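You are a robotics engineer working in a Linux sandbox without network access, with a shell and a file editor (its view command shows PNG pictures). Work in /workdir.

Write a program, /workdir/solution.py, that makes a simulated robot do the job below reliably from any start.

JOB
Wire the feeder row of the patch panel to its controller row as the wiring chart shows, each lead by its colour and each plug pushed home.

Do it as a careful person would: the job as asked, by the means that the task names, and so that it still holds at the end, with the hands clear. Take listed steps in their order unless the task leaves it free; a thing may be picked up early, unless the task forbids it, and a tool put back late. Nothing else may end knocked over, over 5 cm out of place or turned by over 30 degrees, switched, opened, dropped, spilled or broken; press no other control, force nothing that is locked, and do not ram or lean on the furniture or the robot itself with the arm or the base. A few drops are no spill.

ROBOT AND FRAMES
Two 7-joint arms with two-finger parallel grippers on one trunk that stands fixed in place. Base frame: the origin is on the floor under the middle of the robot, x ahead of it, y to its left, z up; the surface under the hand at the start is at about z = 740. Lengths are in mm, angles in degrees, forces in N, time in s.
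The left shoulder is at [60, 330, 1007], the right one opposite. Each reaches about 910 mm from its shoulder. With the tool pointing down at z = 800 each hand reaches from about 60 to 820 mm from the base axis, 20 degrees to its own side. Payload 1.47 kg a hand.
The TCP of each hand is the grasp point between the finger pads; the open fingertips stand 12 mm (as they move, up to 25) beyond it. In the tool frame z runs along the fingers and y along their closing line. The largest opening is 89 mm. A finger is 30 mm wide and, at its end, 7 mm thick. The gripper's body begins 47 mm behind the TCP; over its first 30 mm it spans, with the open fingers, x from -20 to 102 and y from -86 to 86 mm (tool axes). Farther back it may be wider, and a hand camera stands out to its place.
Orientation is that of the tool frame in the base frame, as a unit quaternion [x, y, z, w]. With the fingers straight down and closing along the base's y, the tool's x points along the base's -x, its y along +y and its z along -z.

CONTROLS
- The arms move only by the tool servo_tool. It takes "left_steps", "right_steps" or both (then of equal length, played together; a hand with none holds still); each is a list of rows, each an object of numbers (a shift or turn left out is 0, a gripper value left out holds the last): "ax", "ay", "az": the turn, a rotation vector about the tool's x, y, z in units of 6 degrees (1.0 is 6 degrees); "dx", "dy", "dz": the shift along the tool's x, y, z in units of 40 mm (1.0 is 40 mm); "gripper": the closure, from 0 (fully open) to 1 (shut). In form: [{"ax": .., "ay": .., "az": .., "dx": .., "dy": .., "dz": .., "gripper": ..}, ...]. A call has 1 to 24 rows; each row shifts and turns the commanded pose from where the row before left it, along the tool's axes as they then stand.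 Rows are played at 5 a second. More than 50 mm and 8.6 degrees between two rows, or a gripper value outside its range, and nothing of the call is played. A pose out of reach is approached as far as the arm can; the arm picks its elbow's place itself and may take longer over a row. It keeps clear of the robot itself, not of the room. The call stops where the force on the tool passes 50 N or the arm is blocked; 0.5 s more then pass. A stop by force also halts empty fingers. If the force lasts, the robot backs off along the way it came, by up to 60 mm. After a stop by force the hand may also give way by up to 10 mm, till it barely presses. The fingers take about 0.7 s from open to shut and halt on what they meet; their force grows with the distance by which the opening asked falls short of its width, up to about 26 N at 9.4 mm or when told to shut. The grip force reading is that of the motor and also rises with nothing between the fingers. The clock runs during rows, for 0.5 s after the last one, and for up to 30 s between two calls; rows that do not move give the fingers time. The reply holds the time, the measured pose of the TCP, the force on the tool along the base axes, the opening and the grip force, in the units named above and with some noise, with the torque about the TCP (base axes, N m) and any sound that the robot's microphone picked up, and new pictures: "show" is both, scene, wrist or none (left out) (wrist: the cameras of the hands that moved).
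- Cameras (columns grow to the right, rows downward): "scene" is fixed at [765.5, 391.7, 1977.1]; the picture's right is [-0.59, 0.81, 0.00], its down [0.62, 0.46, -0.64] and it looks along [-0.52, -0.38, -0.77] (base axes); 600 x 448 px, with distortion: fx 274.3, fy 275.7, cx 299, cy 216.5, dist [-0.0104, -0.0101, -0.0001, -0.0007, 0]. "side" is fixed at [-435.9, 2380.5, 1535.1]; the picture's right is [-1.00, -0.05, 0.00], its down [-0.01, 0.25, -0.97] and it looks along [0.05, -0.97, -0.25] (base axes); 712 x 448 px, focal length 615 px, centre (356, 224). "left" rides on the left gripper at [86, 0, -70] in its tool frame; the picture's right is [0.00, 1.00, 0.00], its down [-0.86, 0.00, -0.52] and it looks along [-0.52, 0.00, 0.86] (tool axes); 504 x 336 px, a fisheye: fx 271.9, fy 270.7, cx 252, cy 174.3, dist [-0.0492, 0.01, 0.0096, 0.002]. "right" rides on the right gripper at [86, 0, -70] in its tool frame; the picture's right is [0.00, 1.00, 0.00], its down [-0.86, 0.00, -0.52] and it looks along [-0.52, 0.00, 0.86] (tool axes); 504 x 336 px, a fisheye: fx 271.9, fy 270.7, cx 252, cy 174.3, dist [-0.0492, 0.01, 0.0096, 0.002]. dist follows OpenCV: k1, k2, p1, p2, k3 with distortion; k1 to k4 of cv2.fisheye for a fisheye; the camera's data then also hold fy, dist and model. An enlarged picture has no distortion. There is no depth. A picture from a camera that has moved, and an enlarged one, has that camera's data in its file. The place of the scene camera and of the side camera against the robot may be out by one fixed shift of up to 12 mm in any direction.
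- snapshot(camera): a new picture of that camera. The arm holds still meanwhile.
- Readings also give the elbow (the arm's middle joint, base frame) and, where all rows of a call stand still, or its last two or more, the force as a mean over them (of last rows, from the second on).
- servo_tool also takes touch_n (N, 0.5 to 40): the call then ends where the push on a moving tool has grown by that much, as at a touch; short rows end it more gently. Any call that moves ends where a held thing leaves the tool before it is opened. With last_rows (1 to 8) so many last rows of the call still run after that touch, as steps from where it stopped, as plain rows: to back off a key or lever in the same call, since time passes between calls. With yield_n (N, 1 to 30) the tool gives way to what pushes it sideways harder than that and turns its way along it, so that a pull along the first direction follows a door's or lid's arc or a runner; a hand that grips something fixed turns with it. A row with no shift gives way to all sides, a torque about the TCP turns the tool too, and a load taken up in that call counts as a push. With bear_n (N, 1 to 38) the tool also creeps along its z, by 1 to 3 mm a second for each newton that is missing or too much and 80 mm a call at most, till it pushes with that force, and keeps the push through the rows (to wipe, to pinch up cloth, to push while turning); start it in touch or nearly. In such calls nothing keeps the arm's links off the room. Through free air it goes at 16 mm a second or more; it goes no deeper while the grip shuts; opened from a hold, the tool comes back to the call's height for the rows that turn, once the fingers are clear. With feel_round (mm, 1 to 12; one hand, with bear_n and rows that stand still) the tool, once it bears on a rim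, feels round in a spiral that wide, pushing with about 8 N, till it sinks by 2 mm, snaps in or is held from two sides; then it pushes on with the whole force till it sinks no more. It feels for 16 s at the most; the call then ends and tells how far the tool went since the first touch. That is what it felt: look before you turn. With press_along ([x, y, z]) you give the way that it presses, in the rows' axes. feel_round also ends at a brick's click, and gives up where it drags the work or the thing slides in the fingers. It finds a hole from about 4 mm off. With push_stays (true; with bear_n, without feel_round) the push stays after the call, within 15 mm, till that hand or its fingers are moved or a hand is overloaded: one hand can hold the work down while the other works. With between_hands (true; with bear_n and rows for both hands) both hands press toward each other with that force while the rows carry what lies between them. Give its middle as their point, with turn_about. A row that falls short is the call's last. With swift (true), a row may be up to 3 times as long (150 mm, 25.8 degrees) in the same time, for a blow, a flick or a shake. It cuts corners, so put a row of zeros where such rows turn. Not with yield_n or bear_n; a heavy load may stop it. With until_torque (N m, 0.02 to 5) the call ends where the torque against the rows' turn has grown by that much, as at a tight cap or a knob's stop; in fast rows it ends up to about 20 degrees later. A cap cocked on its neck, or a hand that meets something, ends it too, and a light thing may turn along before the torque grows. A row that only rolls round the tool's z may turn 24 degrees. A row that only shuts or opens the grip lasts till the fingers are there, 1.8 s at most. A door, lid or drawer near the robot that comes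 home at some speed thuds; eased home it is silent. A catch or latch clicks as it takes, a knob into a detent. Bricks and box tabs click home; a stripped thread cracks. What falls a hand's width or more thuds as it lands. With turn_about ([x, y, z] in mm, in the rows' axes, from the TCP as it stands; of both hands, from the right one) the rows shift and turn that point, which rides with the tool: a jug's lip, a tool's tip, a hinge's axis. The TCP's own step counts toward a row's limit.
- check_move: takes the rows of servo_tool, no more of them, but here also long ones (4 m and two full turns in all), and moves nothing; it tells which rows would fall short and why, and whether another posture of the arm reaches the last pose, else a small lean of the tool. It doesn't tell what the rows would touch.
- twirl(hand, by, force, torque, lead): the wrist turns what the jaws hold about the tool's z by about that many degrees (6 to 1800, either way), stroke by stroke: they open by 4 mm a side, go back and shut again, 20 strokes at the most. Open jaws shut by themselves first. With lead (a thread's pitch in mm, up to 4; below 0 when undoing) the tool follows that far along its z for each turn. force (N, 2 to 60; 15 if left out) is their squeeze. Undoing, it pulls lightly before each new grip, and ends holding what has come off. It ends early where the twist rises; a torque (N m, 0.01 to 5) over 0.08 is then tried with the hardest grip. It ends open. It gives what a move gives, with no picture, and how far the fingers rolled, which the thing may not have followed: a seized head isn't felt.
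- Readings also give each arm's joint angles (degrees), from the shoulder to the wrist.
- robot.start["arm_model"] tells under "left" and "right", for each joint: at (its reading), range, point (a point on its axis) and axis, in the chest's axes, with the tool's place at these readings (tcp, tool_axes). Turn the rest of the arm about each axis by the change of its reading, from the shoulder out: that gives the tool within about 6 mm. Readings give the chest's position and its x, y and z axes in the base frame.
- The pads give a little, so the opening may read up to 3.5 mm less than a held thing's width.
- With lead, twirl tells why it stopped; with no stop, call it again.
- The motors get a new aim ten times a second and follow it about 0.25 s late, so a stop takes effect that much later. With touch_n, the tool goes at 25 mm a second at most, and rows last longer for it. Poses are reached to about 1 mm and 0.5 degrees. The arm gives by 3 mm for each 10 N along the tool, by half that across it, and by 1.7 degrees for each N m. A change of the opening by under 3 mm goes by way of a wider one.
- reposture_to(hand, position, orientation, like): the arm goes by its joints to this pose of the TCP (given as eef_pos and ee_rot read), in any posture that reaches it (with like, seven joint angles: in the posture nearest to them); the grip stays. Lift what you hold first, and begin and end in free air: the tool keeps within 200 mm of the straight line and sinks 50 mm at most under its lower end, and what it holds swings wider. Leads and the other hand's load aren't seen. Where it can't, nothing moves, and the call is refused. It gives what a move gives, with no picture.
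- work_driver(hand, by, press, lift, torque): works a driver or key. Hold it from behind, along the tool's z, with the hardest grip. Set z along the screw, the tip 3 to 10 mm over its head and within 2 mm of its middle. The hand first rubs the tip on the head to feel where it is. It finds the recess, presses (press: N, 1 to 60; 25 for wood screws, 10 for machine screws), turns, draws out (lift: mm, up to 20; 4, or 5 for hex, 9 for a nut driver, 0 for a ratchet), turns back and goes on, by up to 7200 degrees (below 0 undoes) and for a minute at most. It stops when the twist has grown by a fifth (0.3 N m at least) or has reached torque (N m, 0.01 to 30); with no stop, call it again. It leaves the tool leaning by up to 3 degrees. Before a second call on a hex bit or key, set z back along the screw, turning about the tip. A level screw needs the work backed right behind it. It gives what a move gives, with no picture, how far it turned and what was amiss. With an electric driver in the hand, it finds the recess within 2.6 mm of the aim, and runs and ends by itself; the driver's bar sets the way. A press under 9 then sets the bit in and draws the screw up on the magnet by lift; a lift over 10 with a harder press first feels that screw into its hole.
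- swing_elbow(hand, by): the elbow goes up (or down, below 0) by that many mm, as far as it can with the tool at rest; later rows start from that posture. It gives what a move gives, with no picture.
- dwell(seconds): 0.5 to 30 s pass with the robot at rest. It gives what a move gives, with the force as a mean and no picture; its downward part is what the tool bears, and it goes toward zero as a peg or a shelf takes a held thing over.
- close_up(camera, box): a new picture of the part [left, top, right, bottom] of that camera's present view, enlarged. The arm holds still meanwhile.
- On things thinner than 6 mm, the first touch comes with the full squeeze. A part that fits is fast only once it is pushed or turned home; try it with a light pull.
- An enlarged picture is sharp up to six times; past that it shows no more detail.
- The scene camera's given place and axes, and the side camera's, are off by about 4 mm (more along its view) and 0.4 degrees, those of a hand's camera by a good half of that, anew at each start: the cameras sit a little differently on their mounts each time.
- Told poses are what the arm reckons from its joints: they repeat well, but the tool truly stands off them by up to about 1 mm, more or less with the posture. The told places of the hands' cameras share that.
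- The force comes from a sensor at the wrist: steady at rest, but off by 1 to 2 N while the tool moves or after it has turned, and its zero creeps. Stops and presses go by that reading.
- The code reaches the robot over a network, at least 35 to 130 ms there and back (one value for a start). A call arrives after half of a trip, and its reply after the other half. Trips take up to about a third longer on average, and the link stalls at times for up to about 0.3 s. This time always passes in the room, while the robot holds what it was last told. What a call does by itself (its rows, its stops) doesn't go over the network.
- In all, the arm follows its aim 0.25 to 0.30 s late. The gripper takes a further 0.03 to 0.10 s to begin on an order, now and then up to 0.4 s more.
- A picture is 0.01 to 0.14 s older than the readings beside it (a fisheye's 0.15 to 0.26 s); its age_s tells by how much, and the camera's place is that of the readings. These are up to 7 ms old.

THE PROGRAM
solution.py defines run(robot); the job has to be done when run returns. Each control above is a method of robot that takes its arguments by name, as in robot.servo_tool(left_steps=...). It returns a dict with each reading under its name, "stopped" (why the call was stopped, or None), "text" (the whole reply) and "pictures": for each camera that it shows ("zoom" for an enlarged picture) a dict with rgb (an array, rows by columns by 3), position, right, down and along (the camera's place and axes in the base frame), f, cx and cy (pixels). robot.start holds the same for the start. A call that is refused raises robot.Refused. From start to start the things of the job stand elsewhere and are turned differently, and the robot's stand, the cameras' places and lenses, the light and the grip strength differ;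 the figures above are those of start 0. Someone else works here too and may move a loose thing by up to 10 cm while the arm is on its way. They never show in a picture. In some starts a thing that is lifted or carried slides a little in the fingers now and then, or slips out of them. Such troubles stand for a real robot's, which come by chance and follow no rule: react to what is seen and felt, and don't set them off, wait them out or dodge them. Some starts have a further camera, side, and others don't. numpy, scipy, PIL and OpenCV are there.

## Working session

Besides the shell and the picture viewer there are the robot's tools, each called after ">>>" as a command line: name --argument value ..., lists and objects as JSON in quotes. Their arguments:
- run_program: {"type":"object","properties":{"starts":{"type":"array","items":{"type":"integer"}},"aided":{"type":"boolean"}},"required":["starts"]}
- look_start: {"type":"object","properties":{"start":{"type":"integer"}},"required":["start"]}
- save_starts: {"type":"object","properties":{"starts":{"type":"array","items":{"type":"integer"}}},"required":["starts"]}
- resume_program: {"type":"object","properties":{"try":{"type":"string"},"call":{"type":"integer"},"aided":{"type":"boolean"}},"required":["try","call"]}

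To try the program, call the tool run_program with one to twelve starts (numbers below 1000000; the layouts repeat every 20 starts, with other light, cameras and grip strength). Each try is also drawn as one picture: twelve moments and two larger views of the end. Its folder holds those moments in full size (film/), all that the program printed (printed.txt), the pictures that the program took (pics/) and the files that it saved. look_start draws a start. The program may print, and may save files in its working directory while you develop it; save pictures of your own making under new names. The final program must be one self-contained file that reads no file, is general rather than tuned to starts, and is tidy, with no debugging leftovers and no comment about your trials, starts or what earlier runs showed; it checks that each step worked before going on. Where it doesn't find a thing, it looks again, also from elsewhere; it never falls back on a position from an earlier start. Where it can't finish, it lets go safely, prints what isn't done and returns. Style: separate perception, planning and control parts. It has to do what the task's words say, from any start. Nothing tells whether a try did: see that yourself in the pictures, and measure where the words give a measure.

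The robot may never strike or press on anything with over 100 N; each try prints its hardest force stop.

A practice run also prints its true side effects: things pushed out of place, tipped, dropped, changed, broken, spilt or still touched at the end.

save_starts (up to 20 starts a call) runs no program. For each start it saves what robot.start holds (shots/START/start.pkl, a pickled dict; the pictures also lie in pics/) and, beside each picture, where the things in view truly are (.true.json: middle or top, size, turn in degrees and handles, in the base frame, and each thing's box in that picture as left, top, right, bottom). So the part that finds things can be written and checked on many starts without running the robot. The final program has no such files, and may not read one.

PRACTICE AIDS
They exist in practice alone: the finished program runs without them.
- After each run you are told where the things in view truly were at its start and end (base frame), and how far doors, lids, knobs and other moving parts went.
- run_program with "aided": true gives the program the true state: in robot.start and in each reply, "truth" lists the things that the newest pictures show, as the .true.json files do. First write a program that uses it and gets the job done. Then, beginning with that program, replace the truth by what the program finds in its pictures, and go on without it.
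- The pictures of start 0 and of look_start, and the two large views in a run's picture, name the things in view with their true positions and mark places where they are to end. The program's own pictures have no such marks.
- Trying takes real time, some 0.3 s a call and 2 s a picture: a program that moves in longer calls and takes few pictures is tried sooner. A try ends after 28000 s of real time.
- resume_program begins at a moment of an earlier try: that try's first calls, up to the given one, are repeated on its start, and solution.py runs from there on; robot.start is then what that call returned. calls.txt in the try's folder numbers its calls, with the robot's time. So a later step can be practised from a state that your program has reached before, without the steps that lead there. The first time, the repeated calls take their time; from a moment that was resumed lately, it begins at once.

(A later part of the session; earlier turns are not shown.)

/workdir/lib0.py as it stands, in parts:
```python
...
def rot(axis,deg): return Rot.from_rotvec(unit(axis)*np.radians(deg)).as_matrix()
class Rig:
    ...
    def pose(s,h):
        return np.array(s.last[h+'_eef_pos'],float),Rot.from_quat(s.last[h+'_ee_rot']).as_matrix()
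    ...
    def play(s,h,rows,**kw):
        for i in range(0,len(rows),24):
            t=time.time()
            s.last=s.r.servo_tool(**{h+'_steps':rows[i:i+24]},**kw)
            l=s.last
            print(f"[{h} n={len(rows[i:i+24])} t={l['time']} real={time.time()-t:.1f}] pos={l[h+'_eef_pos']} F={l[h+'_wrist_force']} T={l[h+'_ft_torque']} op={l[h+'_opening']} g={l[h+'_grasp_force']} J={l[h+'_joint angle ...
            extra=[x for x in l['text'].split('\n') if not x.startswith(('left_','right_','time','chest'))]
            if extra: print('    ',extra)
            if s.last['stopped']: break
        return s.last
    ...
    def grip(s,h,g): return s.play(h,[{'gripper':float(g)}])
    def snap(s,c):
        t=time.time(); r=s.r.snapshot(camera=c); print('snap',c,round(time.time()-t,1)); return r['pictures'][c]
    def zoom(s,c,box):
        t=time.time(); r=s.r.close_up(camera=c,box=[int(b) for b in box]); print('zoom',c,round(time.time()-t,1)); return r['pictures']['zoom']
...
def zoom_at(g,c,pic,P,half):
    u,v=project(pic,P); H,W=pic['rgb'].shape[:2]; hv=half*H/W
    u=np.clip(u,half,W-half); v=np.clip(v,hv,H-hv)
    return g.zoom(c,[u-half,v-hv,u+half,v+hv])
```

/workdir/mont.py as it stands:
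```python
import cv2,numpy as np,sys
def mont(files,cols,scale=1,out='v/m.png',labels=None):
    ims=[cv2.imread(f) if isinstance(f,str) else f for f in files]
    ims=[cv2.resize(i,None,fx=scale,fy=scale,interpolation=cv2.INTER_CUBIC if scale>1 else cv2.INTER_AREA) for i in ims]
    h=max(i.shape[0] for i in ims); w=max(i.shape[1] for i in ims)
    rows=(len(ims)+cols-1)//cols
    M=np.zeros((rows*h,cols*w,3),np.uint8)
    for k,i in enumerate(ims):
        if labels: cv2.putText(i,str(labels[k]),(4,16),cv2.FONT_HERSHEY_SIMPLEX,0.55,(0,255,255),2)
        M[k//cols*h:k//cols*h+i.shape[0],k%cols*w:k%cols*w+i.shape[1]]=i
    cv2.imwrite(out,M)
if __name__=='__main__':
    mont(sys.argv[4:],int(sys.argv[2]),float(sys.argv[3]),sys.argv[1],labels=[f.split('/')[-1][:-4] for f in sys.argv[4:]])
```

View /workdir/v/a.png

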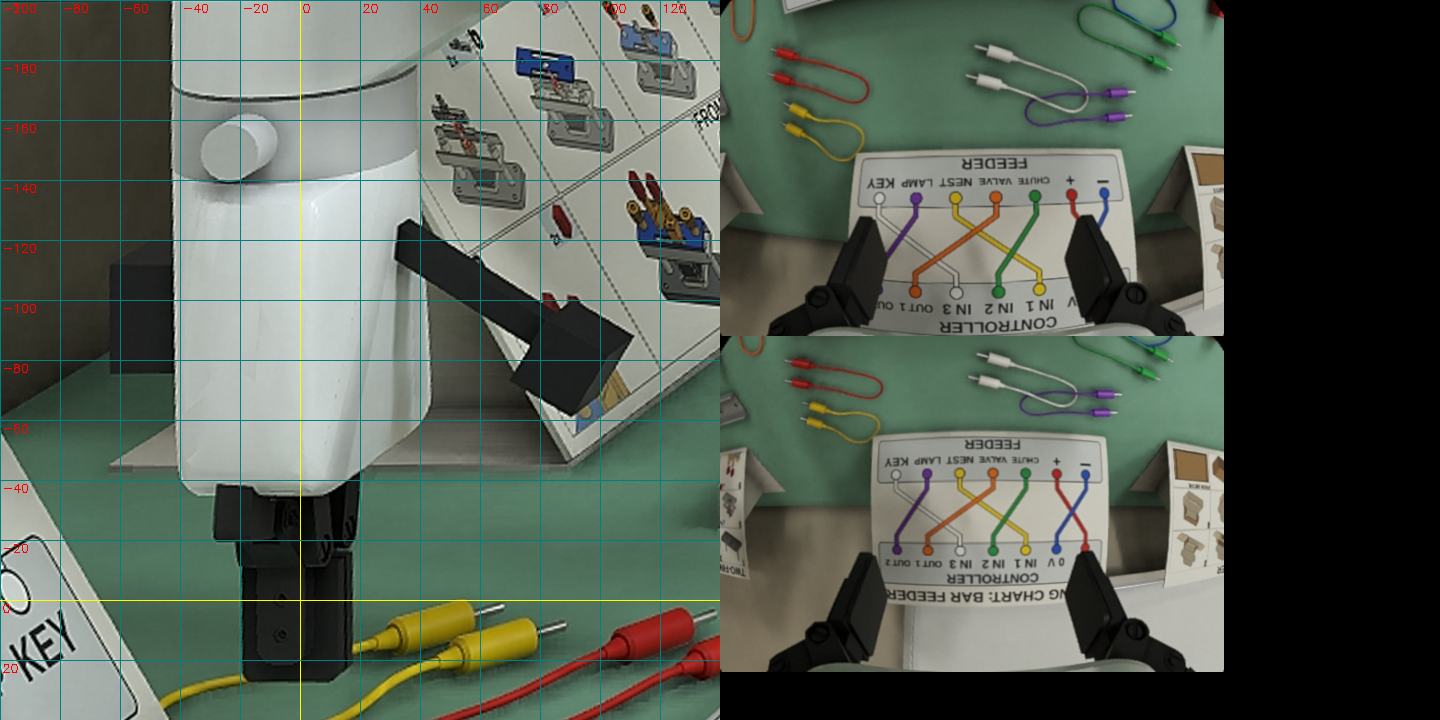

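View /workdir/v/b.png

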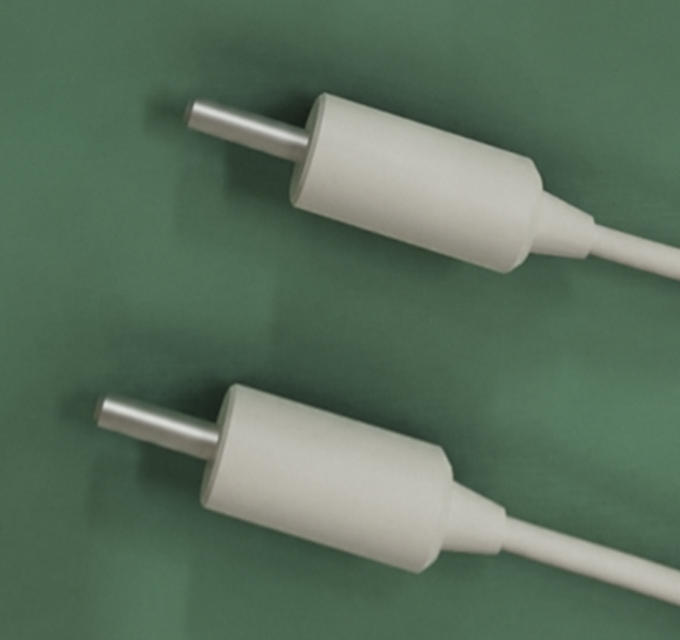

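```bash
cd /workdir; grep -m1 "now lies" runs/003_start0/printed.txt; cat >> lib0.py <<'E'
def att(psi,pitch):
    c,s=np.cos(np.radians(pitch)),np.sin(np.radians(pitch))
    return rot([0,0,1],psi)@np.array([[c,0,s],[0,-1,0],[s,0,-c]])
class Hand:
    def __init__(s,g,h):
        s.g,s.h=g,h; s.sync()
    def sync(s):
        s.p,s.R=s.g.pose(s.h); y=s.R[:,1]
        s.psi=np.degrees(np.arctan2(y[0],-y[1]));
        if s.psi<-170: s.psi+=360
        s.pitch=np.degrees(np.arctan2(s.R[2,0],-s.R[2,2]))
    def go(s,P,psi=None,pitch=None,ref=(0,0,0),step=40,turn=8,grip=None,**kw):
        psi=s.psi if psi is None else psi; pitch=s.pitch if pitch is None else pitch
        ref=np.array(ref,float); P0=s.p+s.R@ref; P=np.array(P,float)
        n=max(1,int(np.ceil(max(np.linalg.norm(P-P0)/step,np.hypot(psi-s.psi,pitch-s.pitch)/turn))))
        rows=[]; p,R=s.p,s.R
        for i in range(1,n+1):
            k=i/n; R1=att(s.psi+(psi-s.psi)*k,s.pitch+(pitch-s.pitch)*k); p1=P0+(P-P0)*k-R1@ref
            rows+=s.g.rows(p,R,p1,R1,grip=grip,n=1); p,R=p1,R1
        s.p,s.R,s.psi,s.pitch=p,R,psi,pitch
        l=s.g.play(s.h,rows,**kw)
        pm,Rm=s.g.pose(s.h)
        print('     ref at',np.round(pm+Rm@ref,1),'err',np.round(pm-p,1),round(np.degrees(Rot.from_matrix(R.T@Rm).magnitude()),2))
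        if l['stopped'] or np.linalg.norm(pm-p)>5: s.sync()
E
sed -i "s/if not x.startswith(('left_','right_','time','chest'))/if not x.startswith(('left_','right_','time','chest','left joints','right joints'))/" lib0.py
cat > body.py <<'E'
def run(robot):
    g=Rig(robot); side=robot.start['pictures']['side']
    L=Hand(g,'left'); R=Hand(g,'right')
    R.go([330,-330,1050],90,0)
    L.go([400,200,1000],0,0)
    L.go([300,150,930],0,0)
    g.snap('left')
    psi=-117; a=60
    p=att(psi,0)[:,0]; c=np.array([454,-104,747.])
    face=c+11*p
    corner=face-18*p; corner[2]=741.2
    cr=np.array([-15,0,25.])
    L.go([450,0,900],psi,20,grip=0.7)
    L.go(corner+[0,0,40],psi,a,ref=cr)
    g.snap('left')
    L.go(corner,ref=cr,step=10)
    g.snap('left')
    g.grip('left',1)
    pic=g.snap('left')
    zoom_at(g,'side',side,c+[0,0,50],50)
    pm,Rm=g.pose('left'); tip=Rm.T@(c+27*p-pm); tip[1]=0; print('tip',tip)
    L.go(c+27*p+[0,0,70],ref=tip,step=20)
    pic=g.snap('left'); pm,Rm=g.pose('left')
    zoom_at(g,'left',pic,pm+Rm@tip,45)
    L.go([440,60,850],-60,10,ref=tip,step=20)
    L.go([400,244,830],-30,-30,ref=tip,step=20)
    L.go([356,244,790],-30,-30,ref=tip,step=15)
    pic=g.snap('left'); pm,Rm=g.pose('left')
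    zoom_at(g,'left',pic,pm+Rm@tip,45)
    zoom_at(g,'side',side,[380,244,830],70)
    L.go([356,244,760],ref=tip,step=2,touch_n=3)
    pic=g.snap('left'); pm,Rm=g.pose('left')
    zoom_at(g,'left',pic,pm+Rm@tip,45)
    zoom_at(g,'side',side,[356,244,800],20)
E
cat lib0.py body.py > solution.py
```

```text
[right n=16 t=7.0 real=2.7] pos=[479.6, 70.2, 764.6] F=[0.1, -0.1, 0.4] T=[0.02, -0.02, -0.01] op=0.0 g=18.5 J=[47.0, 36.3, -3.8, 101.4, 3.3, 42.3, -138.3] stop=stopped in row 8 (right hand): the force on the tool changed by as much as was asked; the commanded pose now lies on the row's line, as far along as the tool got
```

>>> run_program --starts '[0]'

```text
start 0: the program ran to its end; ended at 29 s after 25 calls; force stops 0; side effects: patch red lead b is still touched; picture: runs/004_start0/film.png
truly, at the start (base frame, mm): red lead middle [511.0, -37.0, 743.0]; red plug middle [489.0, -123.0, 747.0], turned 153.0 degrees; red plug middle [454.0, -104.0, 747.0], turned 153.0 degrees; blue lead middle [397.0, 375.0, 743.0]; blue plug middle [333.0, 346.0, 747.0], turned 100.0 degrees; blue plug middle [326.0, 385.0, 747.0], turned 100.0 degrees; yellow lead middle [607.0, -57.0, 743.0]; yellow plug middle [577.0, -134.0, 747.0], turned 145.0 degrees; yellow plug middle [544.0, -111.0, 747.0], turned 145.0 degrees; green lead middle [439.0, 330.0, 743.0]; green plug middle [433.0, 418.0, 747.0], turned -9.0 degrees; green plug middle [473.0, 412.0, 747.0], turned -9.0 degrees; white lead middle [532.0, 254.0, 744.0]; white plug middle [524.0, 167.0, 747.0], turned 163.0 degrees; white plug middle [486.0, 178.0, 747.0], turned 162.0 degrees; orange lead middle [363.0, -167.0, 743.0]
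truly, at the end (base frame, mm): red lead middle [377.0, 286.0, 809.0]; red plug middle [426.0, 209.0, 750.0], turned -149.0 degrees; red plug middle [358.0, 244.0, 806.0], turned -126.0 degrees; blue lead middle [397.0, 375.0, 743.0]; blue plug middle [333.0, 346.0, 747.0], turned 100.0 degrees; blue plug middle [326.0, 385.0, 747.0], turned 100.0 degrees; yellow lead middle [607.0, -57.0, 743.0]; yellow plug middle [577.0, -134.0, 747.0], turned 145.0 degrees; yellow plug middle [544.0, -111.0, 747.0], turned 145.0 degrees; green lead middle [439.0, 330.0, 743.0]; green plug middle [433.0, 418.0, 747.0], turned -9.0 degrees; green plug middle [473.0, 412.0, 747.0], turned -9.0 degrees; white lead middle [532.0, 254.0, 744.0]; white plug middle [524.0, 167.0, 747.0], turned 163.0 degrees; white plug middle [486.0, 178.0, 747.0], turned 162.0 degrees; orange lead middle [363.0, -167.0, 743.0]
ft n=15 t=13.4 real=2.7] pos=[450.9, 0.1, 900.7] F=[-2.0, 0.2, 0.1] T=[0.02, -0.25, 0.09] op=26.8 g=0.1 J=[5.7, 12.2, 28.8, 117.2, 18.1, 51.1, -94.4] stop=None
     ref at [4.509e+02 1.000e-01 9.007e+02] err [0.9 0.1 0.7] 0.2
[left n=5 t=15.2 real=2.0] pos=[464.6, -84.4, 806.7] F=[-3.2, 0.4, -0.4] T=[-0.02, -0.2, 0.41] op=26.8 g=0.1 J=[-5.6, 46.9, 40.0, 105.3, 44.7, 48.0, -126.6] stop=None
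     ref at [458.3 -96.9 781.1] err [1.  0.8 0. ] 0.36
snap left 2.0
[left n=4 t=16.7 real=1.4] pos=[463.9, -84.7, 766.7] F=[-3.0, 0.4, -0.2] T=[-0.01, -0.19, 0.39] op=26.8 g=0.0 J=[-4.3, 52.4, 38.7, 103.7, 44.0, 45.6, -129.4] stop=None
     ref at [457.6 -97.2 741.1] err [0.3 0.5 0. ] 0.36
snap left 1.2
[left n=1 t=18.0 real=1.5] pos=[463.8, -84.6, 766.5] F=[-3.1, 0.5, -0.4] T=[-0.04, -0.2, 0.41] op=14.0 g=25.8 J=[-4.4, 52.7, 38.7, 103.4, 44.0, 45.9, -129.4] stop=None
snap left 1.3
zoom side 1.6
tip [ 7.46974488  0.         51.95573121]
[left n=4 t=19.6 real=3.2] pos=[464.4, -83.9, 836.6] F=[-3.3, 0.8, -0.4] T=[-0.06, -0.21, 0.44] op=14.0 g=26.3 J=[-7.4, 43.5, 41.8, 106.3, 45.0, 49.9, -124.3] stop=None
     ref at [ 442.3 -127.3  817.1] err [0.5 0.7 0.1] 0.11
snap left 2.0
zoom left 1.2
[left n=10 t=22.3 real=4.5] pos=[432.6, 74.1, 900.2] F=[-2.9, 0.5, 0.3] T=[0.02, -0.38, 0.05] op=14.0 g=25.8 J=[-9.9, -5.3, 42.6, 135.5, 12.2, 40.2, -36.0] stop=None
     ref at [440.8  60.2 850.2] err [ 0.8 -0.1  0.3] 0.41
[left n=10 t=25.0 real=5.3] pos=[417.5, 235.0, 880.1] F=[-1.4, 0.2, 0.0] T=[0.05, -0.16, -0.04] op=14.0 g=25.8 J=[-14.9, 13.6, 35.5, 117.2, -12.1, 82.2, -3.2] stop=None
     ref at [400.5 244.9 831.4] err [0.6 0.8 1.4] 0.16
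[left n=4 t=26.4 real=3.5] pos=[373.9, 235.1, 840.2] F=[-1.7, 0.1, 0.3] T=[0.07, -0.2, -0.06] op=14.0 g=25.7 J=[-15.0, 10.0, 36.0, 128.8, -10.3, 73.4, -2.3] stop=None
     ref at [357.  244.9 791.5] err [1.  0.9 1.5] 0.11
snap left 1.7
zoom left 1.1
zoom side 1.1
[left n=15 t=28.8 real=4.2] pos=[373.7, 235.4, 828.9] F=[-0.2, 0.0, 0.1] T=[-0.02, -0.04, -0.01] op=14.0 g=25.7 J=[-14.7, 11.5, 35.6, 129.3, -11.2, 71.7, -1.5] stop=stopped in row 8 (left hand): the force on the tool changed by as much as was asked; the commanded pose now lies on the row's line, as far along as the tool got
     ["stopped in row 8 (left hand): the force on the tool changed by as much as was asked; the commanded pose now lies on the row's line, as far along as the tool got"]
     ref at [356.7 245.2 780.2] err [ 0.8  1.2 20.2] 0.15
snap left 1.4
zoom left 1.1
zoom side 1.2
```

```bash
cd /workdir; cat > show.sh <<'E'
#!/bin/bash
# show.sh run cols scale [from] [to]
python3 - "$@" <<'P'
import sys,glob,os,cv2
from mont import mont
d=sorted(glob.glob('runs/%03d_*'%int(sys.argv[1])))[0]; a=int(sys.argv[4]) if len(sys.argv)>4 else 1; b=int(sys.argv[5]) if len(sys.argv)>5 else 10**9
f=sorted([x for x in glob.glob(d+'/pics/*.png') if a<=int(os.path.basename(x).split('_')[0])<=b],key=lambda x:int(os.path.basename(x).split('_')[0]))
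ims=[cv2.imread(x) for x in f]; ims=[cv2.resize(i,None,fx=min(1,504/i.shape[1]),fy=min(1,504/i.shape[1]),interpolation=cv2.INTER_AREA) for i in ims]
ims=[cv2.resize(i,None,fx=min(1,400/i.shape[0]),fy=min(1,400/i.shape[0]),interpolation=cv2.INTER_AREA) for i in ims]
mont(ims,int(sys.argv[2]),float(sys.argv[3]),'v/a.png',[os.path.basename(x)[:-4] for x in f])
P
E
chmod +x show.sh; ./show.sh 4 4 0.85; cat runs/004_start0/calls.txt | tail -8
```

```text
18 26.4 s servo_tool
19 26.5 s snapshot
20 26.5 s close_up
21 26.6 s close_up
22 28.8 s servo_tool
23 28.8 s snapshot
24 28.9 s close_up
25 29.0 s close_up
```

View /workdir/v/a.png

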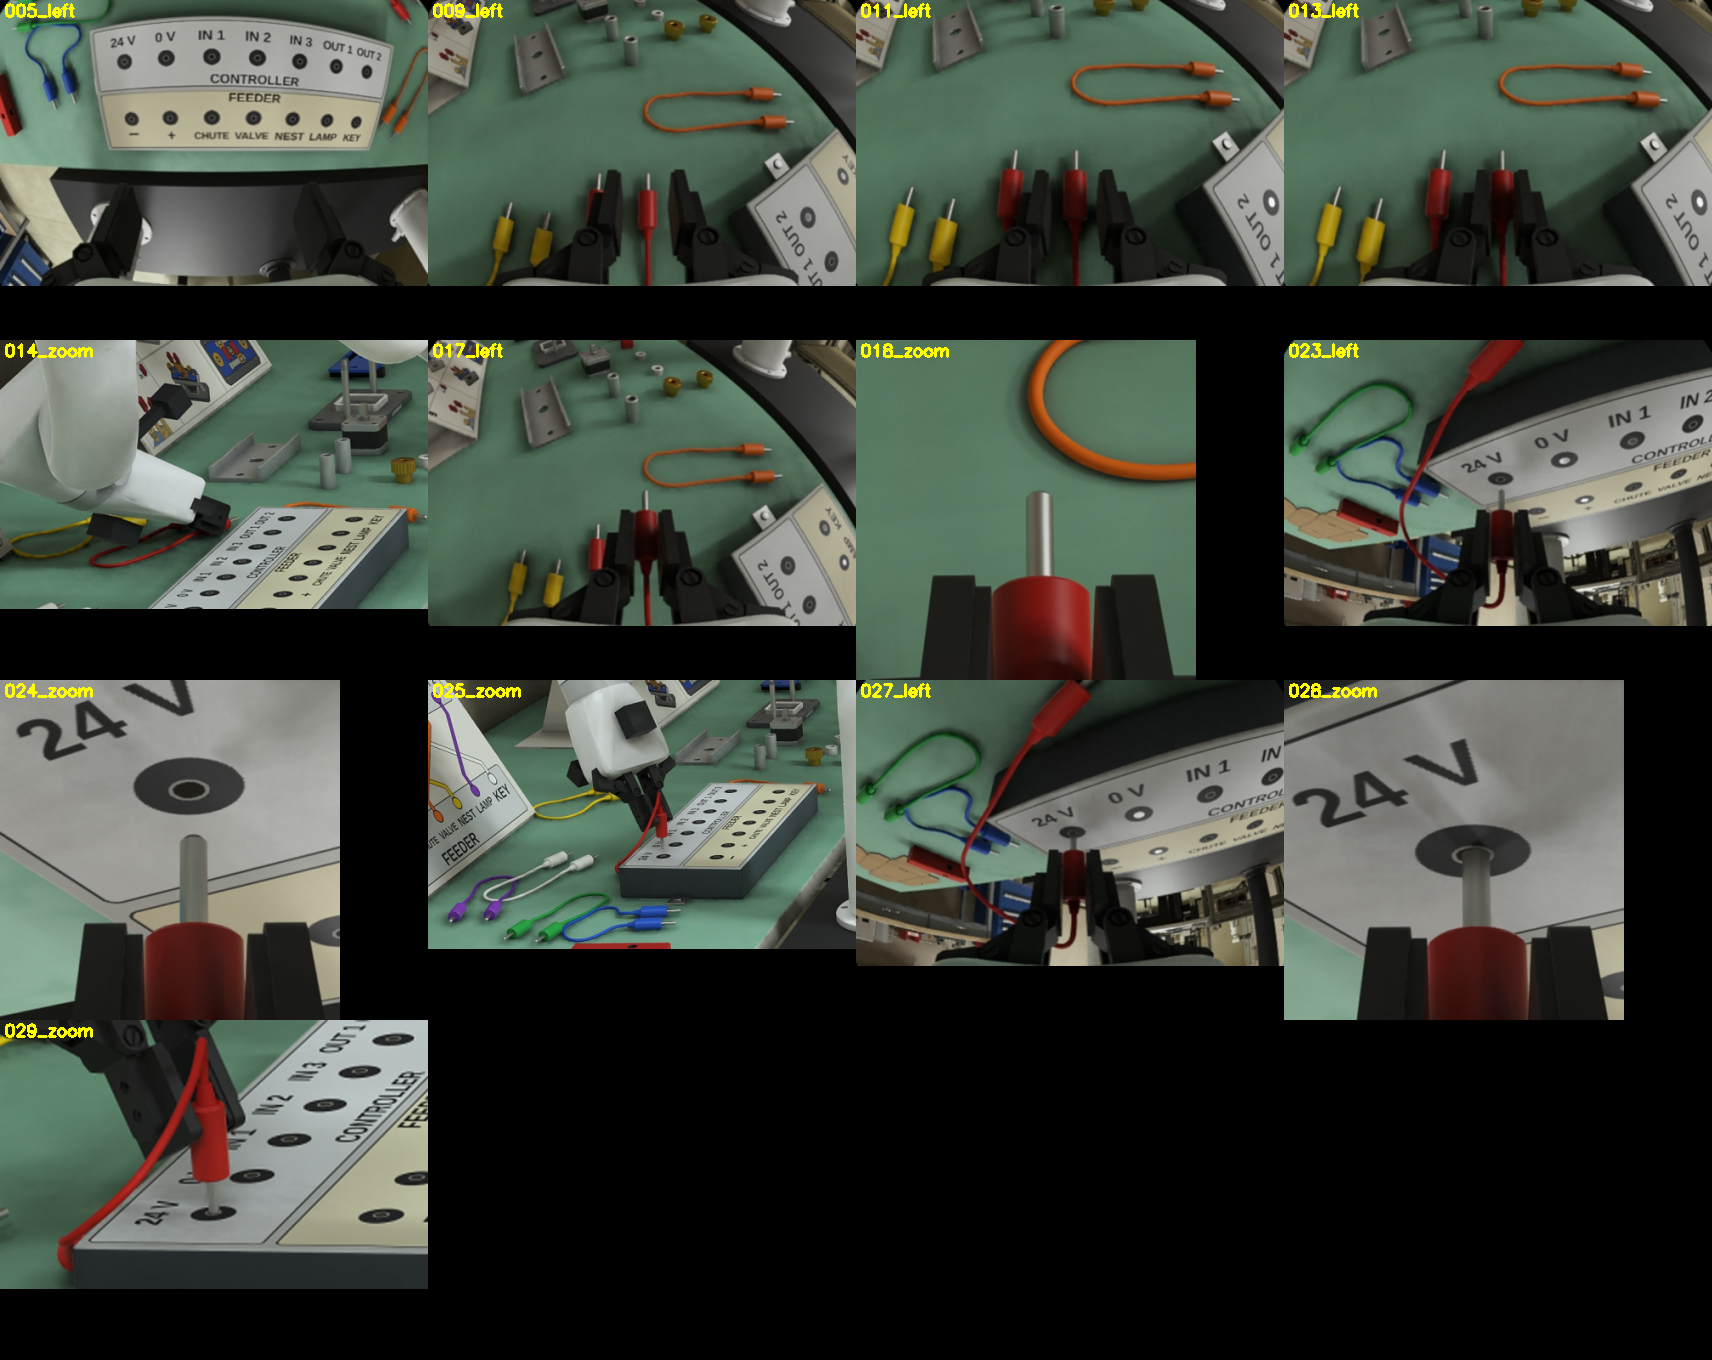

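```bash
cd /workdir; sed -i '1a np.set_printoptions(suppress=True,precision=2)' lib0.py; cat > body.py <<'E'
def run(robot):
    g=Rig(robot)
    L=Hand(g,'left'); tip=np.array([7.47,0,51.96])
    L.go([356,245,784],ref=tip,step=15)
    for dx,dy in ((2.5,0),(0,-2),(1.5,0),(0,-1),(-0.5,0)):
        print('=====',dx,dy)
        L.go([355.5+dx,244.5+dy,783],ref=tip,step=15)
        for z in (780,778.5,777,775,772,769,766,764,762,760):
            L.go([355.5+dx,244.5+dy,z],ref=tip,step=2)
            if g.last['left_wrist_force'][2]>18 or g.last['stopped']: break
            if z==777:
                g.zoom('left',[207,130,297,220])
        g.zoom('left',[207,130,297,220])
        L.go([355.5+dx,244.5+dy,783],ref=tip,step=3)
E
cat lib0.py body.py > solution.py
```

```text
(no output)
```

>>> resume_program --try "004_start0" --call 18

```text
start 0: the program ran to its end; ended at 65 s after 48 calls; force stops 0; side effects: patch red lead b is still touched; picture: runs/005_start0/film.png
truly, at the start (base frame, mm): red lead middle [511.0, -37.0, 743.0]; red plug middle [489.0, -123.0, 747.0], turned 153.0 degrees; red plug middle [454.0, -104.0, 747.0], turned 153.0 degrees; blue lead middle [397.0, 375.0, 743.0]; blue plug middle [333.0, 346.0, 747.0], turned 100.0 degrees; blue plug middle [326.0, 385.0, 747.0], turned 100.0 degrees; yellow lead middle [607.0, -57.0, 743.0]; yellow plug middle [577.0, -134.0, 747.0], turned 145.0 degrees; yellow plug middle [544.0, -111.0, 747.0], turned 145.0 degrees; green lead middle [439.0, 330.0, 743.0]; green plug middle [433.0, 418.0, 747.0], turned -9.0 degrees; green plug middle [473.0, 412.0, 747.0], turned -9.0 degrees; white lead middle [532.0, 254.0, 744.0]; white plug middle [524.0, 167.0, 747.0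], turned 163.0 degrees; white plug middle [486.0, 178.0, 747.0], turned 162.0 degrees; orange lead middle [363.0, -167.0, 743.0]
truly, at the end (base frame, mm): red lead middle [377.0, 286.0, 804.0]; red plug middle [427.0, 207.0, 750.0], turned -147.0 degrees; red plug middle [356.0, 245.0, 807.0], turned -130.0 degrees; blue lead middle [397.0, 375.0, 743.0]; blue plug middle [333.0, 346.0, 747.0], turned 100.0 degrees; blue plug middle [326.0, 385.0, 747.0], turned 100.0 degrees; yellow lead middle [607.0, -57.0, 743.0]; yellow plug middle [577.0, -134.0, 747.0], turned 145.0 degrees; yellow plug middle [544.0, -111.0, 747.0], turned 145.0 degrees; green lead middle [439.0, 330.0, 743.0]; green plug middle [433.0, 418.0, 747.0], turned -9.0 degrees; green plug middle [473.0, 412.0, 747.0], turned -9.0 degrees; white lead middle [532.0, 254.0, 744.0]; white plug middle [524.0, 167.0, 747.0], turned 163.0 degrees; white plug middle [486.0, 178.0, 747.0], turned 162.0 degrees; orange lead middle [363.0, -167.0, 743.0]
, 234.4, 825.9] F=[-3.7, 1.0, 11.8] T=[0.22, 0.07, -0.06] op=14.0 g=26.0 J=[-13.8, 11.9, 35.0, 129.6, -11.3, 71.7, -1.0] stop=None
     ref at [353.3 244.5 777.4] err [-1.7  0.6  2.1] 0.7
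[left n=2 t=54.7 real=1.8] pos=[371.4, 234.3, 825.7] F=[-4.7, 0.7, 19.9] T=[0.28, 0.24, -0.06] op=14.0 g=25.8 J=[-13.7, 12.3, 34.9, 129.2, -11.5, 71.9, -0.9] stop=None
     ref at [354.  244.4 777.2] err [-0.9  0.5  4.9] 0.84
zoom left 1.2
[left n=3 t=56.0 real=1.5] pos=[371.5, 234.4, 826.1] F=[-3.0, 1.8, 4.8] T=[0.19, -0.07, -0.08] op=14.0 g=25.6 J=[-13.7, 11.9, 34.9, 129.5, -11.3, 71.6, -1.0] stop=None
     ref at [354.4 244.5 777.5] err [-1.4  1.  -5.4] 0.39
===== -0.5 0
[left n=1 t=56.8 real=1.3] pos=[372.6, 233.9, 830.6] F=[-1.8, 0.2, 0.2] T=[0.06, -0.22, -0.06] op=14.0 g=25.8 J=[-14.1, 11.2, 35.0, 129.3, -10.4, 72.0, -2.3] stop=None
     ref at [355.4 243.2 781.9] err [ 0.4 -0.6 -1. ] 0.74
[left n=2 t=57.9 real=1.5] pos=[372.7, 234.0, 827.4] F=[-1.5, 0.1, 0.1] T=[0.07, -0.19, -0.05] op=14.0 g=25.8 J=[-14.0, 11.7, 34.9, 129.3, -10.7, 71.7, -2.0] stop=None
     ref at [355.4 243.5 778.7] err [ 0.5 -0.5 -1.2] 0.62
[left n=1 t=58.7 real=1.2] pos=[372.8, 234.1, 826.1] F=[-1.3, 0.0, 1.7] T=[0.1, -0.18, -0.06] op=14.0 g=26.1 J=[-14.0, 11.9, 34.8, 129.4, -10.9, 71.5, -1.8] stop=None
     ref at [355.5 243.6 777.4] err [ 0.6 -0.4 -1. ] 0.62
[left n=1 t=59.5 real=1.6] pos=[373.1, 234.0, 825.9] F=[-2.2, 0.5, 5.7] T=[0.16, -0.07, -0.07] op=14.0 g=25.8 J=[-13.9, 12.2, 34.8, 129.1, -11.0, 71.7, -1.7] stop=None
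     ref at [355.6 243.6 777.3] err [ 0.9 -0.5  0.3] 0.51
zoom left 1.2
[left n=1 t=60.4 real=1.2] pos=[373.1, 233.7, 825.8] F=[-2.1, 1.8, 8.8] T=[0.25, 0.01, -0.09] op=14.0 g=26.5 J=[-13.8, 12.3, 34.8, 129.0, -11.2, 71.7, -1.4] stop=None
     ref at [355.8 243.4 777.2] err [ 0.9 -0.8  2.2] 0.37
[left n=2 t=61.5 real=1.3] pos=[373.3, 233.6, 825.5] F=[-3.4, 1.5, 17.2] T=[0.3, 0.18, -0.07] op=14.0 g=25.5 J=[-13.7, 12.6, 34.7, 128.7, -11.3, 72.0, -1.3] stop=None
     ref at [355.7 243.4 777. ] err [ 1.1 -0.9  4.9] 0.55
[left n=5 t=63.1 real=2.5] pos=[375.7, 231.9, 822.4] F=[-1.4, -1.0, 27.4] T=[0.25, 0.24, -0.04] op=13.6 g=25.9 J=[-13.3, 13.3, 34.6, 128.6, -11.9, 71.3, -0.6] stop=None
     ref at [358.6 241.8 773.8] err [ 3.3 -2.5  4.9] 0.47
zoom left 1.2
[left n=4 t=64.6 real=2.2] pos=[371.6, 235.7, 822.6] F=[3.1, -1.7, 3.4] T=[0.0, -0.33, -0.06] op=13.6 g=25.1 J=[-13.9, 11.2, 34.6, 130.7, -11.0, 69.8, -1.7] stop=None
     ref at [355.2 245.2 773.7] err [-0.5  1.1 -9. ] 0.87
```

```bash
cd /workdir; grep -v zoom runs/005_start0/printed.txt | sed -E 's/J=\[[^]]*\]//; s/real=[0-9.]*//; s/pos=\[[^]]*\]//; s/stop=None//' | tr -d '\n' | sed 's/\[left/\n/g; s/=====/\n=====/g' | cut -c1-140; ./show.sh 5 5 0.7
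```

```text
 n=1 t=27.2 ]  F=[-1.6, 0.3, 0.3] T=[0.04, -0.2, -0.05] op=14.0 g=26.0       ref at [355.7 244.3 783.7] err [-0.2 -0.7 -0.3] 0.12
===== 2.5 0
 n=1 t=28.0 ]  F=[-1.6, 0.1, -0.2] T=[0.08, -0.17, -0.06] op=14.0 g=25.8       ref at [357.9 244.4 782.6] err [ 0.  -0.1 -0.4] 0.12
 n=2 t=29.1 ]  F=[-2.8, 0.5, 5.9] T=[0.1, -0.09, -0.06] op=14.0 g=26.1       ref at [358.3 244.6 781.4] err [ 0.4 -0.1  1.3] 0.33
 n=1 t=29.9 ]  F=[-2.6, 1.8, 8.6] T=[0.17, -0.07, -0.07] op=14.0 g=26.1       ref at [358.3 244.3 781.3] err [ 0.4 -0.4  2.7] 0.34
 n=1 t=30.7 ]  F=[-3.2, 0.1, 11.1] T=[0.13, 0.05, -0.03] op=14.0 g=26.0       ref at [358.3 244.2 781.3] err [ 0.6 -0.4  4.2] 0.38
 n=1 t=31.6 ]  F=[-3.3, 1.3, 16.3] T=[0.2, 0.13, -0.03] op=14.0 g=25.9       ref at [358.4 244.3 781.2] err [ 0.7 -0.6  6. ] 0.59
 n=5 t=33.3 ]  F=[-1.4, -1.6, 27.1] T=[0.27, 0.32, -0.02] op=14.0 g=26.0       ref at [362.4 242.2 777.2] err [ 4.2 -2.4  5.3] 0.26
 n=3 t=34.6 ]  F=[3.2, -1.4, -2.3] T=[-0.01, -0.44, -0.08] op=14.0 g=26.0       ref at [356.  246.  771.3] err [ -2.7   2.1 -11.4] 1.07
===== 0 -2
 n=1 t=35.4 ]  F=[-1.8, 0.2, -0.2] T=[0.07, -0.2, -0.04] op=14.0 g=25.6       ref at [352.2 243.1 783.5] err [-2.6  0.4  0.3] 0.87
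 n=2 t=36.4 ]  F=[-1.5, 0.2, 0.6] T=[0.05, -0.2, -0.06] op=14.0 g=25.8       ref at [352.4 243.3 780.2] err [-2.4  0.6 -0. ] 0.86
 n=1 t=37.2 ]  F=[-1.4, 0.2, 0.4] T=[0.05, -0.18, -0.05] op=14.0 g=25.8       ref at [352.2 243.3 779.1] err [-2.6  0.6  0.4] 0.86
 n=1 t=38.1 ]  F=[-1.2, 0.3, 1.1] T=[0.04, -0.18, -0.04] op=14.0 g=26.3       ref at [352.6 243.3 777.4] err [-2.2  0.6  0.2] 0.86
 n=1 t=39.0 ]  F=[-2.3, 0.7, 6.1] T=[0.09, -0.04, -0.03] op=14.0 g=26.0       ref at [352.6 243.3 777.3] err [-2.   0.4  2. ] 1.09
 n=2 t=40.0 ]  F=[-3.2, 0.5, 13.9] T=[0.12, 0.13, 0.0] op=14.0 g=25.5       ref at [352.8 243.4 777.1] err [-1.7  0.5  4.7] 1.23
 n=2 t=41.0 ]  F=[-3.7, 1.9, 20.0] T=[0.26, 0.22, -0.03] op=14.0 g=25.7       ref at [352.9 243.3 777.2] err [-1.6  0.2  7.8] 1.38
 n=3 t=42.3 ]  F=[-4.8, 1.5, 8.5] T=[0.18, 0.12, -0.03] op=14.0 g=26.2       ref at [353.1 243.1 777.4] err [-2.2  0.8 -5.6] 0.25
===== 1.5 0
 n=1 t=43.2 ]  F=[-1.5, 0.0, 0.2] T=[0.08, -0.18, -0.07] op=14.0 g=26.0       ref at [358.  243.9 780.7] err [ 0.5 -0.3 -2.1] 0.7
 n=2 t=44.2 ]  F=[-1.7, 0.2, 0.1] T=[0.06, -0.21, -0.07] op=14.0 g=25.6       ref at [358.3 243.4 777.5] err [ 0.8 -0.8 -2.3] 0.7
 n=1 t=45.0 ]  F=[-2.5, 0.8, 3.3] T=[0.07, -0.13, -0.04] op=14.0 g=25.6       ref at [358.7 243.6 777.4] err [ 1.3 -0.6 -0.9] 0.6
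 n=1 t=45.9 ]  F=[-3.0, 0.8, 6.0] T=[0.1, -0.04, -0.04] op=14.0 g=25.7       ref at [358.9 243.9 777.3] err [ 1.4 -0.5  0.4] 0.52
 n=1 t=46.8 ]  F=[-4.6, 1.0, 11.7] T=[0.19, 0.12, -0.04] op=14.0 g=25.4       ref at [358.9 243.8 777.3] err [ 1.7 -0.7  2.3] 0.2
 n=2 t=47.9 ]  F=[-5.8, 0.3, 19.7] T=[0.23, 0.28, -0.02] op=14.0 g=26.0       ref at [359.  243.9 777.2] err [ 1.9 -0.7  5.2] 0.14
 n=3 t=49.2 ]  F=[0.2, -1.1, 4.1] T=[0.06, -0.17, -0.04] op=14.0 g=25.9       ref at [358.8 243.9 777.3] err [ 1.2 -0.3 -5.4] 0.88
===== 0 -1
 n=1 t=50.0 ]  F=[-1.6, 0.0, 0.5] T=[0.08, -0.22, -0.07] op=14.0 g=26.2       ref at [353.4 245.1 780.7] err [-2.   1.4 -2.4] 0.16
 n=2 t=51.1 ]  F=[-1.7, 0.2, 0.5] T=[0.04, -0.23, -0.05] op=14.0 g=25.6       ref at [352.7 244.4 778.5] err [-2.6  0.8 -1.6] 0.2
 n=1 t=51.9 ]  F=[-1.2, 0.4, 1.3] T=[0.08, -0.2, -0.07] op=14.0 g=26.2       ref at [353.2 244.7 777.5] err [-2.1  1.  -1.1] 0.23
 n=1 t=52.7 ]  F=[-2.6, 0.8, 6.2] T=[0.11, -0.07, -0.05] op=14.0 g=26.0       ref at [353.2 244.5 777.5] err [-2.   0.8  0.3] 0.35
 n=1 t=53.6 ]  F=[-3.7, 1.0, 11.8] T=[0.22, 0.07, -0.06] op=14.0 g=26.0       ref at [353.3 244.5 777.4] err [-1.7  0.6  2.1] 0.7
 n=2 t=54.7 ]  F=[-4.7, 0.7, 19.9] T=[0.28, 0.24, -0.06] op=14.0 g=25.8       ref at [354.  244.4 777.2] err [-0.9  0.5  4.9] 0.84
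 n=3 t=56.0 ]  F=[-3.0, 1.8, 4.8] T=[0.19, -0.07, -0.08] op=14.0 g=25.6       ref at [354.4 244.5 777.5] err [-1.4  1.  -5.4] 0.39
===== -0.5 0
 n=1 t=56.8 ]  F=[-1.8, 0.2, 0.2] T=[0.06, -0.22, -0.06] op=14.0 g=25.8       ref at [355.4 243.2 781.9] err [ 0.4 -0.6 -1. ] 0.74
 n=2 t=57.9 ]  F=[-1.5, 0.1, 0.1] T=[0.07, -0.19, -0.05] op=14.0 g=25.8       ref at [355.4 243.5 778.7] err [ 0.5 -0.5 -1.2] 0.62
 n=1 t=58.7 ]  F=[-1.3, 0.0, 1.7] T=[0.1, -0.18, -0.06] op=14.0 g=26.1       ref at [355.5 243.6 777.4] err [ 0.6 -0.4 -1. ] 0.62
 n=1 t=59.5 ]  F=[-2.2, 0.5, 5.7] T=[0.16, -0.07, -0.07] op=14.0 g=25.8       ref at [355.6 243.6 777.3] err [ 0.9 -0.5  0.3] 0.51
 n=1 t=60.4 ]  F=[-2.1, 1.8, 8.8] T=[0.25, 0.01, -0.09] op=14.0 g=26.5       ref at [355.8 243.4 777.2] err [ 0.9 -0.8  2.2] 0.37
 n=2 t=61.5 ]  F=[-3.4, 1.5, 17.2] T=[0.3, 0.18, -0.07] op=14.0 g=25.5       ref at [355.7 243.4 777. ] err [ 1.1 -0.9  4.9] 0.55
 n=5 t=63.1 ]  F=[-1.4, -1.0, 27.4] T=[0.25, 0.24, -0.04] op=13.6 g=25.9       ref at [358.6 241.8 773.8] err [ 3.3 -2.5  4.9] 0.47
 n=4 t=64.6 ]  F=[3.1, -1.7, 3.4] T=[0.0, -0.33, -0.06] op=13.6 g=25.1       ref at [355.2 245.2 773.7] err [-0.5  1.1 -9. ] 0.87
```

View /workdir/v/a.png

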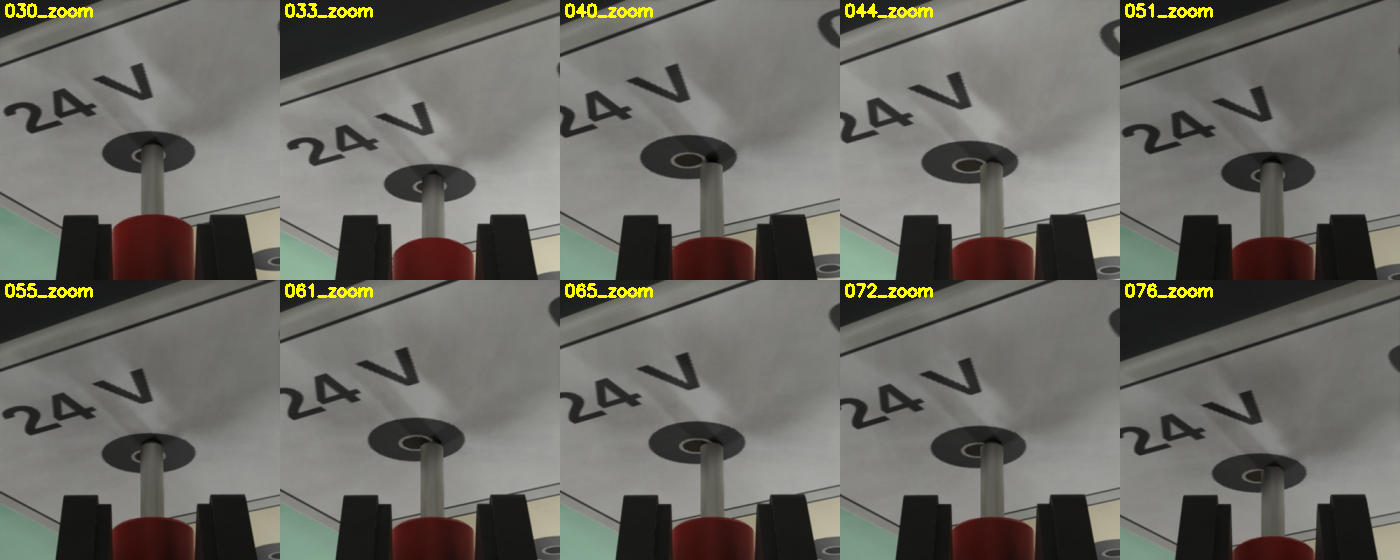

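```bash
cd /workdir; cat > body.py <<'E'
def shift(g,d,n=1,**kw):
    p,R=g.pose('left'); v=R.T@np.array(d,float)/40/n
    l=g.play('left',[dict(dx=v[0],dy=v[1],dz=v[2])]*n,**kw)
    p,R=g.pose('left'); t=p+R@tip; print('     tip',t); return t
tip=np.array([7.47,0,51.96])
def hover(g,P):
    for _ in range(2):
        p,R=g.pose('left'); shift(g,np.array(P)-(p+R@tip))
def run(robot):
    g=Rig(robot)
    for dx,dy in ((0,1.1),(0,0.7),(0,0.0)):
        print('=====',dx,dy)
        hover(g,[356.6+dx,245.9+dy,783])
        tot=0
        for i in range(14):
            t=shift(g,[0,0,-2]); tot+=2
            if g.last['left_wrist_force'][2]>13 or g.last['stopped']: break
            if i==1: g.zoom('left',[207,130,297,220])
        g.zoom('left',[207,130,297,220])
        for i in range(0,tot,4): shift(g,[0,0,4],2)
    print('===== feel')
    hover(g,[358.6,245.9,783])
    p,R=g.pose('left')
    g.play('left',[{}]*5,bear_n=14,feel_round=4,press_along=list(R.T@[0,0,-1]))
    p,R=g.pose('left'); print(p+R@tip)
    g.zoom('left',[207,130,297,220])
    print(g.last['text'])
E
cat lib0.py body.py > solution.py
cat > log.sh <<'E'
grep -v -E '^(zoom|snap)' runs/$(printf %03d $1)_*/printed.txt | sed -E 's/J=\[[^]]*\]//; s/real=[0-9.]*//; s/pos=\[[^]]*\]//; s/stop=None//; s/T=\[[^]]*\]//' | tr -d '\n' | sed -E 's/\[(left|right)/\n/g; s/=====/\n=====/g' | cut -c1-${2:-140}
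E
chmod +x log.sh
```

```text
(no output)
```

>>> resume_program --try "004_start0" --call 18

```text
start 0: the program ran to its end; ended at 94 s after 69 calls; force stops 0; side effects: patch red lead b is still touched; picture: runs/006_start0/film.png
truly, at the start (base frame, mm): red lead middle [511.0, -37.0, 743.0]; red plug middle [489.0, -123.0, 747.0], turned 153.0 degrees; red plug middle [454.0, -104.0, 747.0], turned 153.0 degrees; blue lead middle [397.0, 375.0, 743.0]; blue plug middle [333.0, 346.0, 747.0], turned 100.0 degrees; blue plug middle [326.0, 385.0, 747.0], turned 100.0 degrees; yellow lead middle [607.0, -57.0, 743.0]; yellow plug middle [577.0, -134.0, 747.0], turned 145.0 degrees; yellow plug middle [544.0, -111.0, 747.0], turned 145.0 degrees; green lead middle [439.0, 330.0, 743.0]; green plug middle [433.0, 418.0, 747.0], turned -9.0 degrees; green plug middle [473.0, 412.0, 747.0], turned -9.0 degrees; white lead middle [532.0, 254.0, 744.0]; white plug middle [524.0, 167.0, 747.0], turned 163.0 degrees; white plug middle [486.0, 178.0, 747.0], turned 162.0 degrees; orange lead middle [363.0, -167.0, 743.0]
truly, at the end (base frame, mm): red lead middle [376.0, 287.0, 794.0]; red plug middle [427.0, 208.0, 749.0], turned -154.0 degrees; red plug middle [358.0, 245.0, 791.0], turned -128.0 degrees; blue lead middle [397.0, 375.0, 743.0]; blue plug middle [333.0, 346.0, 747.0], turned 100.0 degrees; blue plug middle [326.0, 385.0, 747.0], turned 100.0 degrees; yellow lead middle [607.0, -57.0, 743.0]; yellow plug middle [577.0, -134.0, 747.0], turned 145.0 degrees; yellow plug middle [544.0, -111.0, 747.0], turned 145.0 degrees; green lead middle [439.0, 330.0, 743.0]; green plug middle [433.0, 418.0, 747.0], turned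 -9.0 degrees; green plug middle [473.0, 412.0, 747.0], turned -9.0 degrees; white lead middle [532.0, 254.0, 744.0]; white plug middle [524.0, 167.0, 747.0], turned 163.0 degrees; white plug middle [486.0, 178.0, 747.0], turned 162.0 degrees; orange lead middle [363.0, -167.0, 743.0]
, 129.8, -11.4, 70.6, -1.4] stop=None
     tip [356.81 245.74 774.63]
[left n=2 t=78.3 real=1.8] pos=[373.5, 236.1, 828.6] F=[-1.4, 0.2, 0.4] T=[0.06, -0.17, -0.04] op=14.0 g=26.2 J=[-13.8, 11.3, 34.6, 129.5, -11.1, 71.6, -1.8] stop=None
     ['heard: pop']
     tip [356.61 245.86 779.86]
[left n=2 t=79.3 real=2.9] pos=[373.6, 236.0, 832.0] F=[-1.3, 0.1, 0.2] T=[0.06, -0.17, -0.05] op=14.0 g=25.7 J=[-13.8, 10.8, 34.6, 129.4, -10.8, 72.1, -2.1] stop=None
     tip [356.71 245.76 783.26]
===== feel
[left n=1 t=80.2 real=1.4] pos=[376.0, 236.5, 831.6] F=[-1.6, 0.0, 0.3] T=[0.08, -0.2, -0.06] op=14.0 g=26.3 J=[-13.8, 11.3, 34.5, 128.9, -11.0, 72.2, -2.0] stop=None
     tip [359.02 246.29 782.9 ]
[left n=1 t=81.0 real=1.2] pos=[375.8, 236.6, 831.5] F=[-1.4, 0.1, 0.3] T=[0.06, -0.18, -0.05] op=14.0 g=26.1 J=[-13.8, 11.2, 34.5, 128.9, -11.0, 72.2, -2.0] stop=None
     tip [358.82 246.39 782.8 ]
[left n=5 t=94.3 real=25.6] pos=[374.0, 235.4, 813.4] F=[-1.8, -0.3, -0.1] T=[0.02, -0.17, -0.03] op=14.0 g=26.1 J=[-12.5, 13.7, 33.4, 129.7, -12.4, 69.7, -0.7] stop=stopped in row 5 (left hand): it sank and bears again, or is held from two sides; the commanded pose is now the measured one
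     ['the left tool went since the first touch: [-0.4, -0.5, -6.7]', 'heard: snap', 'stopped in row 5 (left hand): it sank and bears again, or is held from two sides; the commanded pose is now the measured one']
[356.95 245.33 764.75]
zoom left 1.9
time: 94.3
left_eef_pos: [374.0, 235.4, 813.4]
left_ee_rot: [0.932, -0.252, -0.252, -0.068]
left_wrist_force: [-1.8, -0.3, -0.1]
left_mean force: [-1.71, 0.63, 7.0]
left_ft_torque: [0.02, -0.17, -0.03]
left_opening: 14.0
left_grasp_force: 26.1
left_joint angles: [-12.5, 13.7, 33.4, 129.7, -12.4, 69.7, -0.7]
left_elbow: [175.8, 326.1, 1281.0]
right_eef_pos: [329.7, -329.5, 1050.1]
right_ee_rot: [0.707, 0.708, 0.001, -0.001]
right_wrist_force: [-0.4, -1.0, -0.2]
right_mean force: [-0.43, -0.85, -0.03]
right_ft_torque: [0.17, -0.09, -0.01]
right_opening: 88.8
right_grasp_force: 0.0
right_joint angles: [15.9, -42.7, -11.0, 138.4, -7.3, 83.8, -81.6]
right_elbow: [-92.0, -384.0, 1257.0]
left joints allow a turn about the tool's z of: [210.0, -180.0]
the left tool went since the first touch: [-0.4, -0.5, -6.7]
chest position: [0.2, -0.0, 1006.9]
chest axes: [[1.0, 0.0, -0.0001], [0.0, 1.0, 0.0], [0.0001, 0.0, 1.0]]
heard: snap
stopped in row 5 (left hand): it sank and bears again, or is held from two sides; the commanded pose is now the measured one
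```

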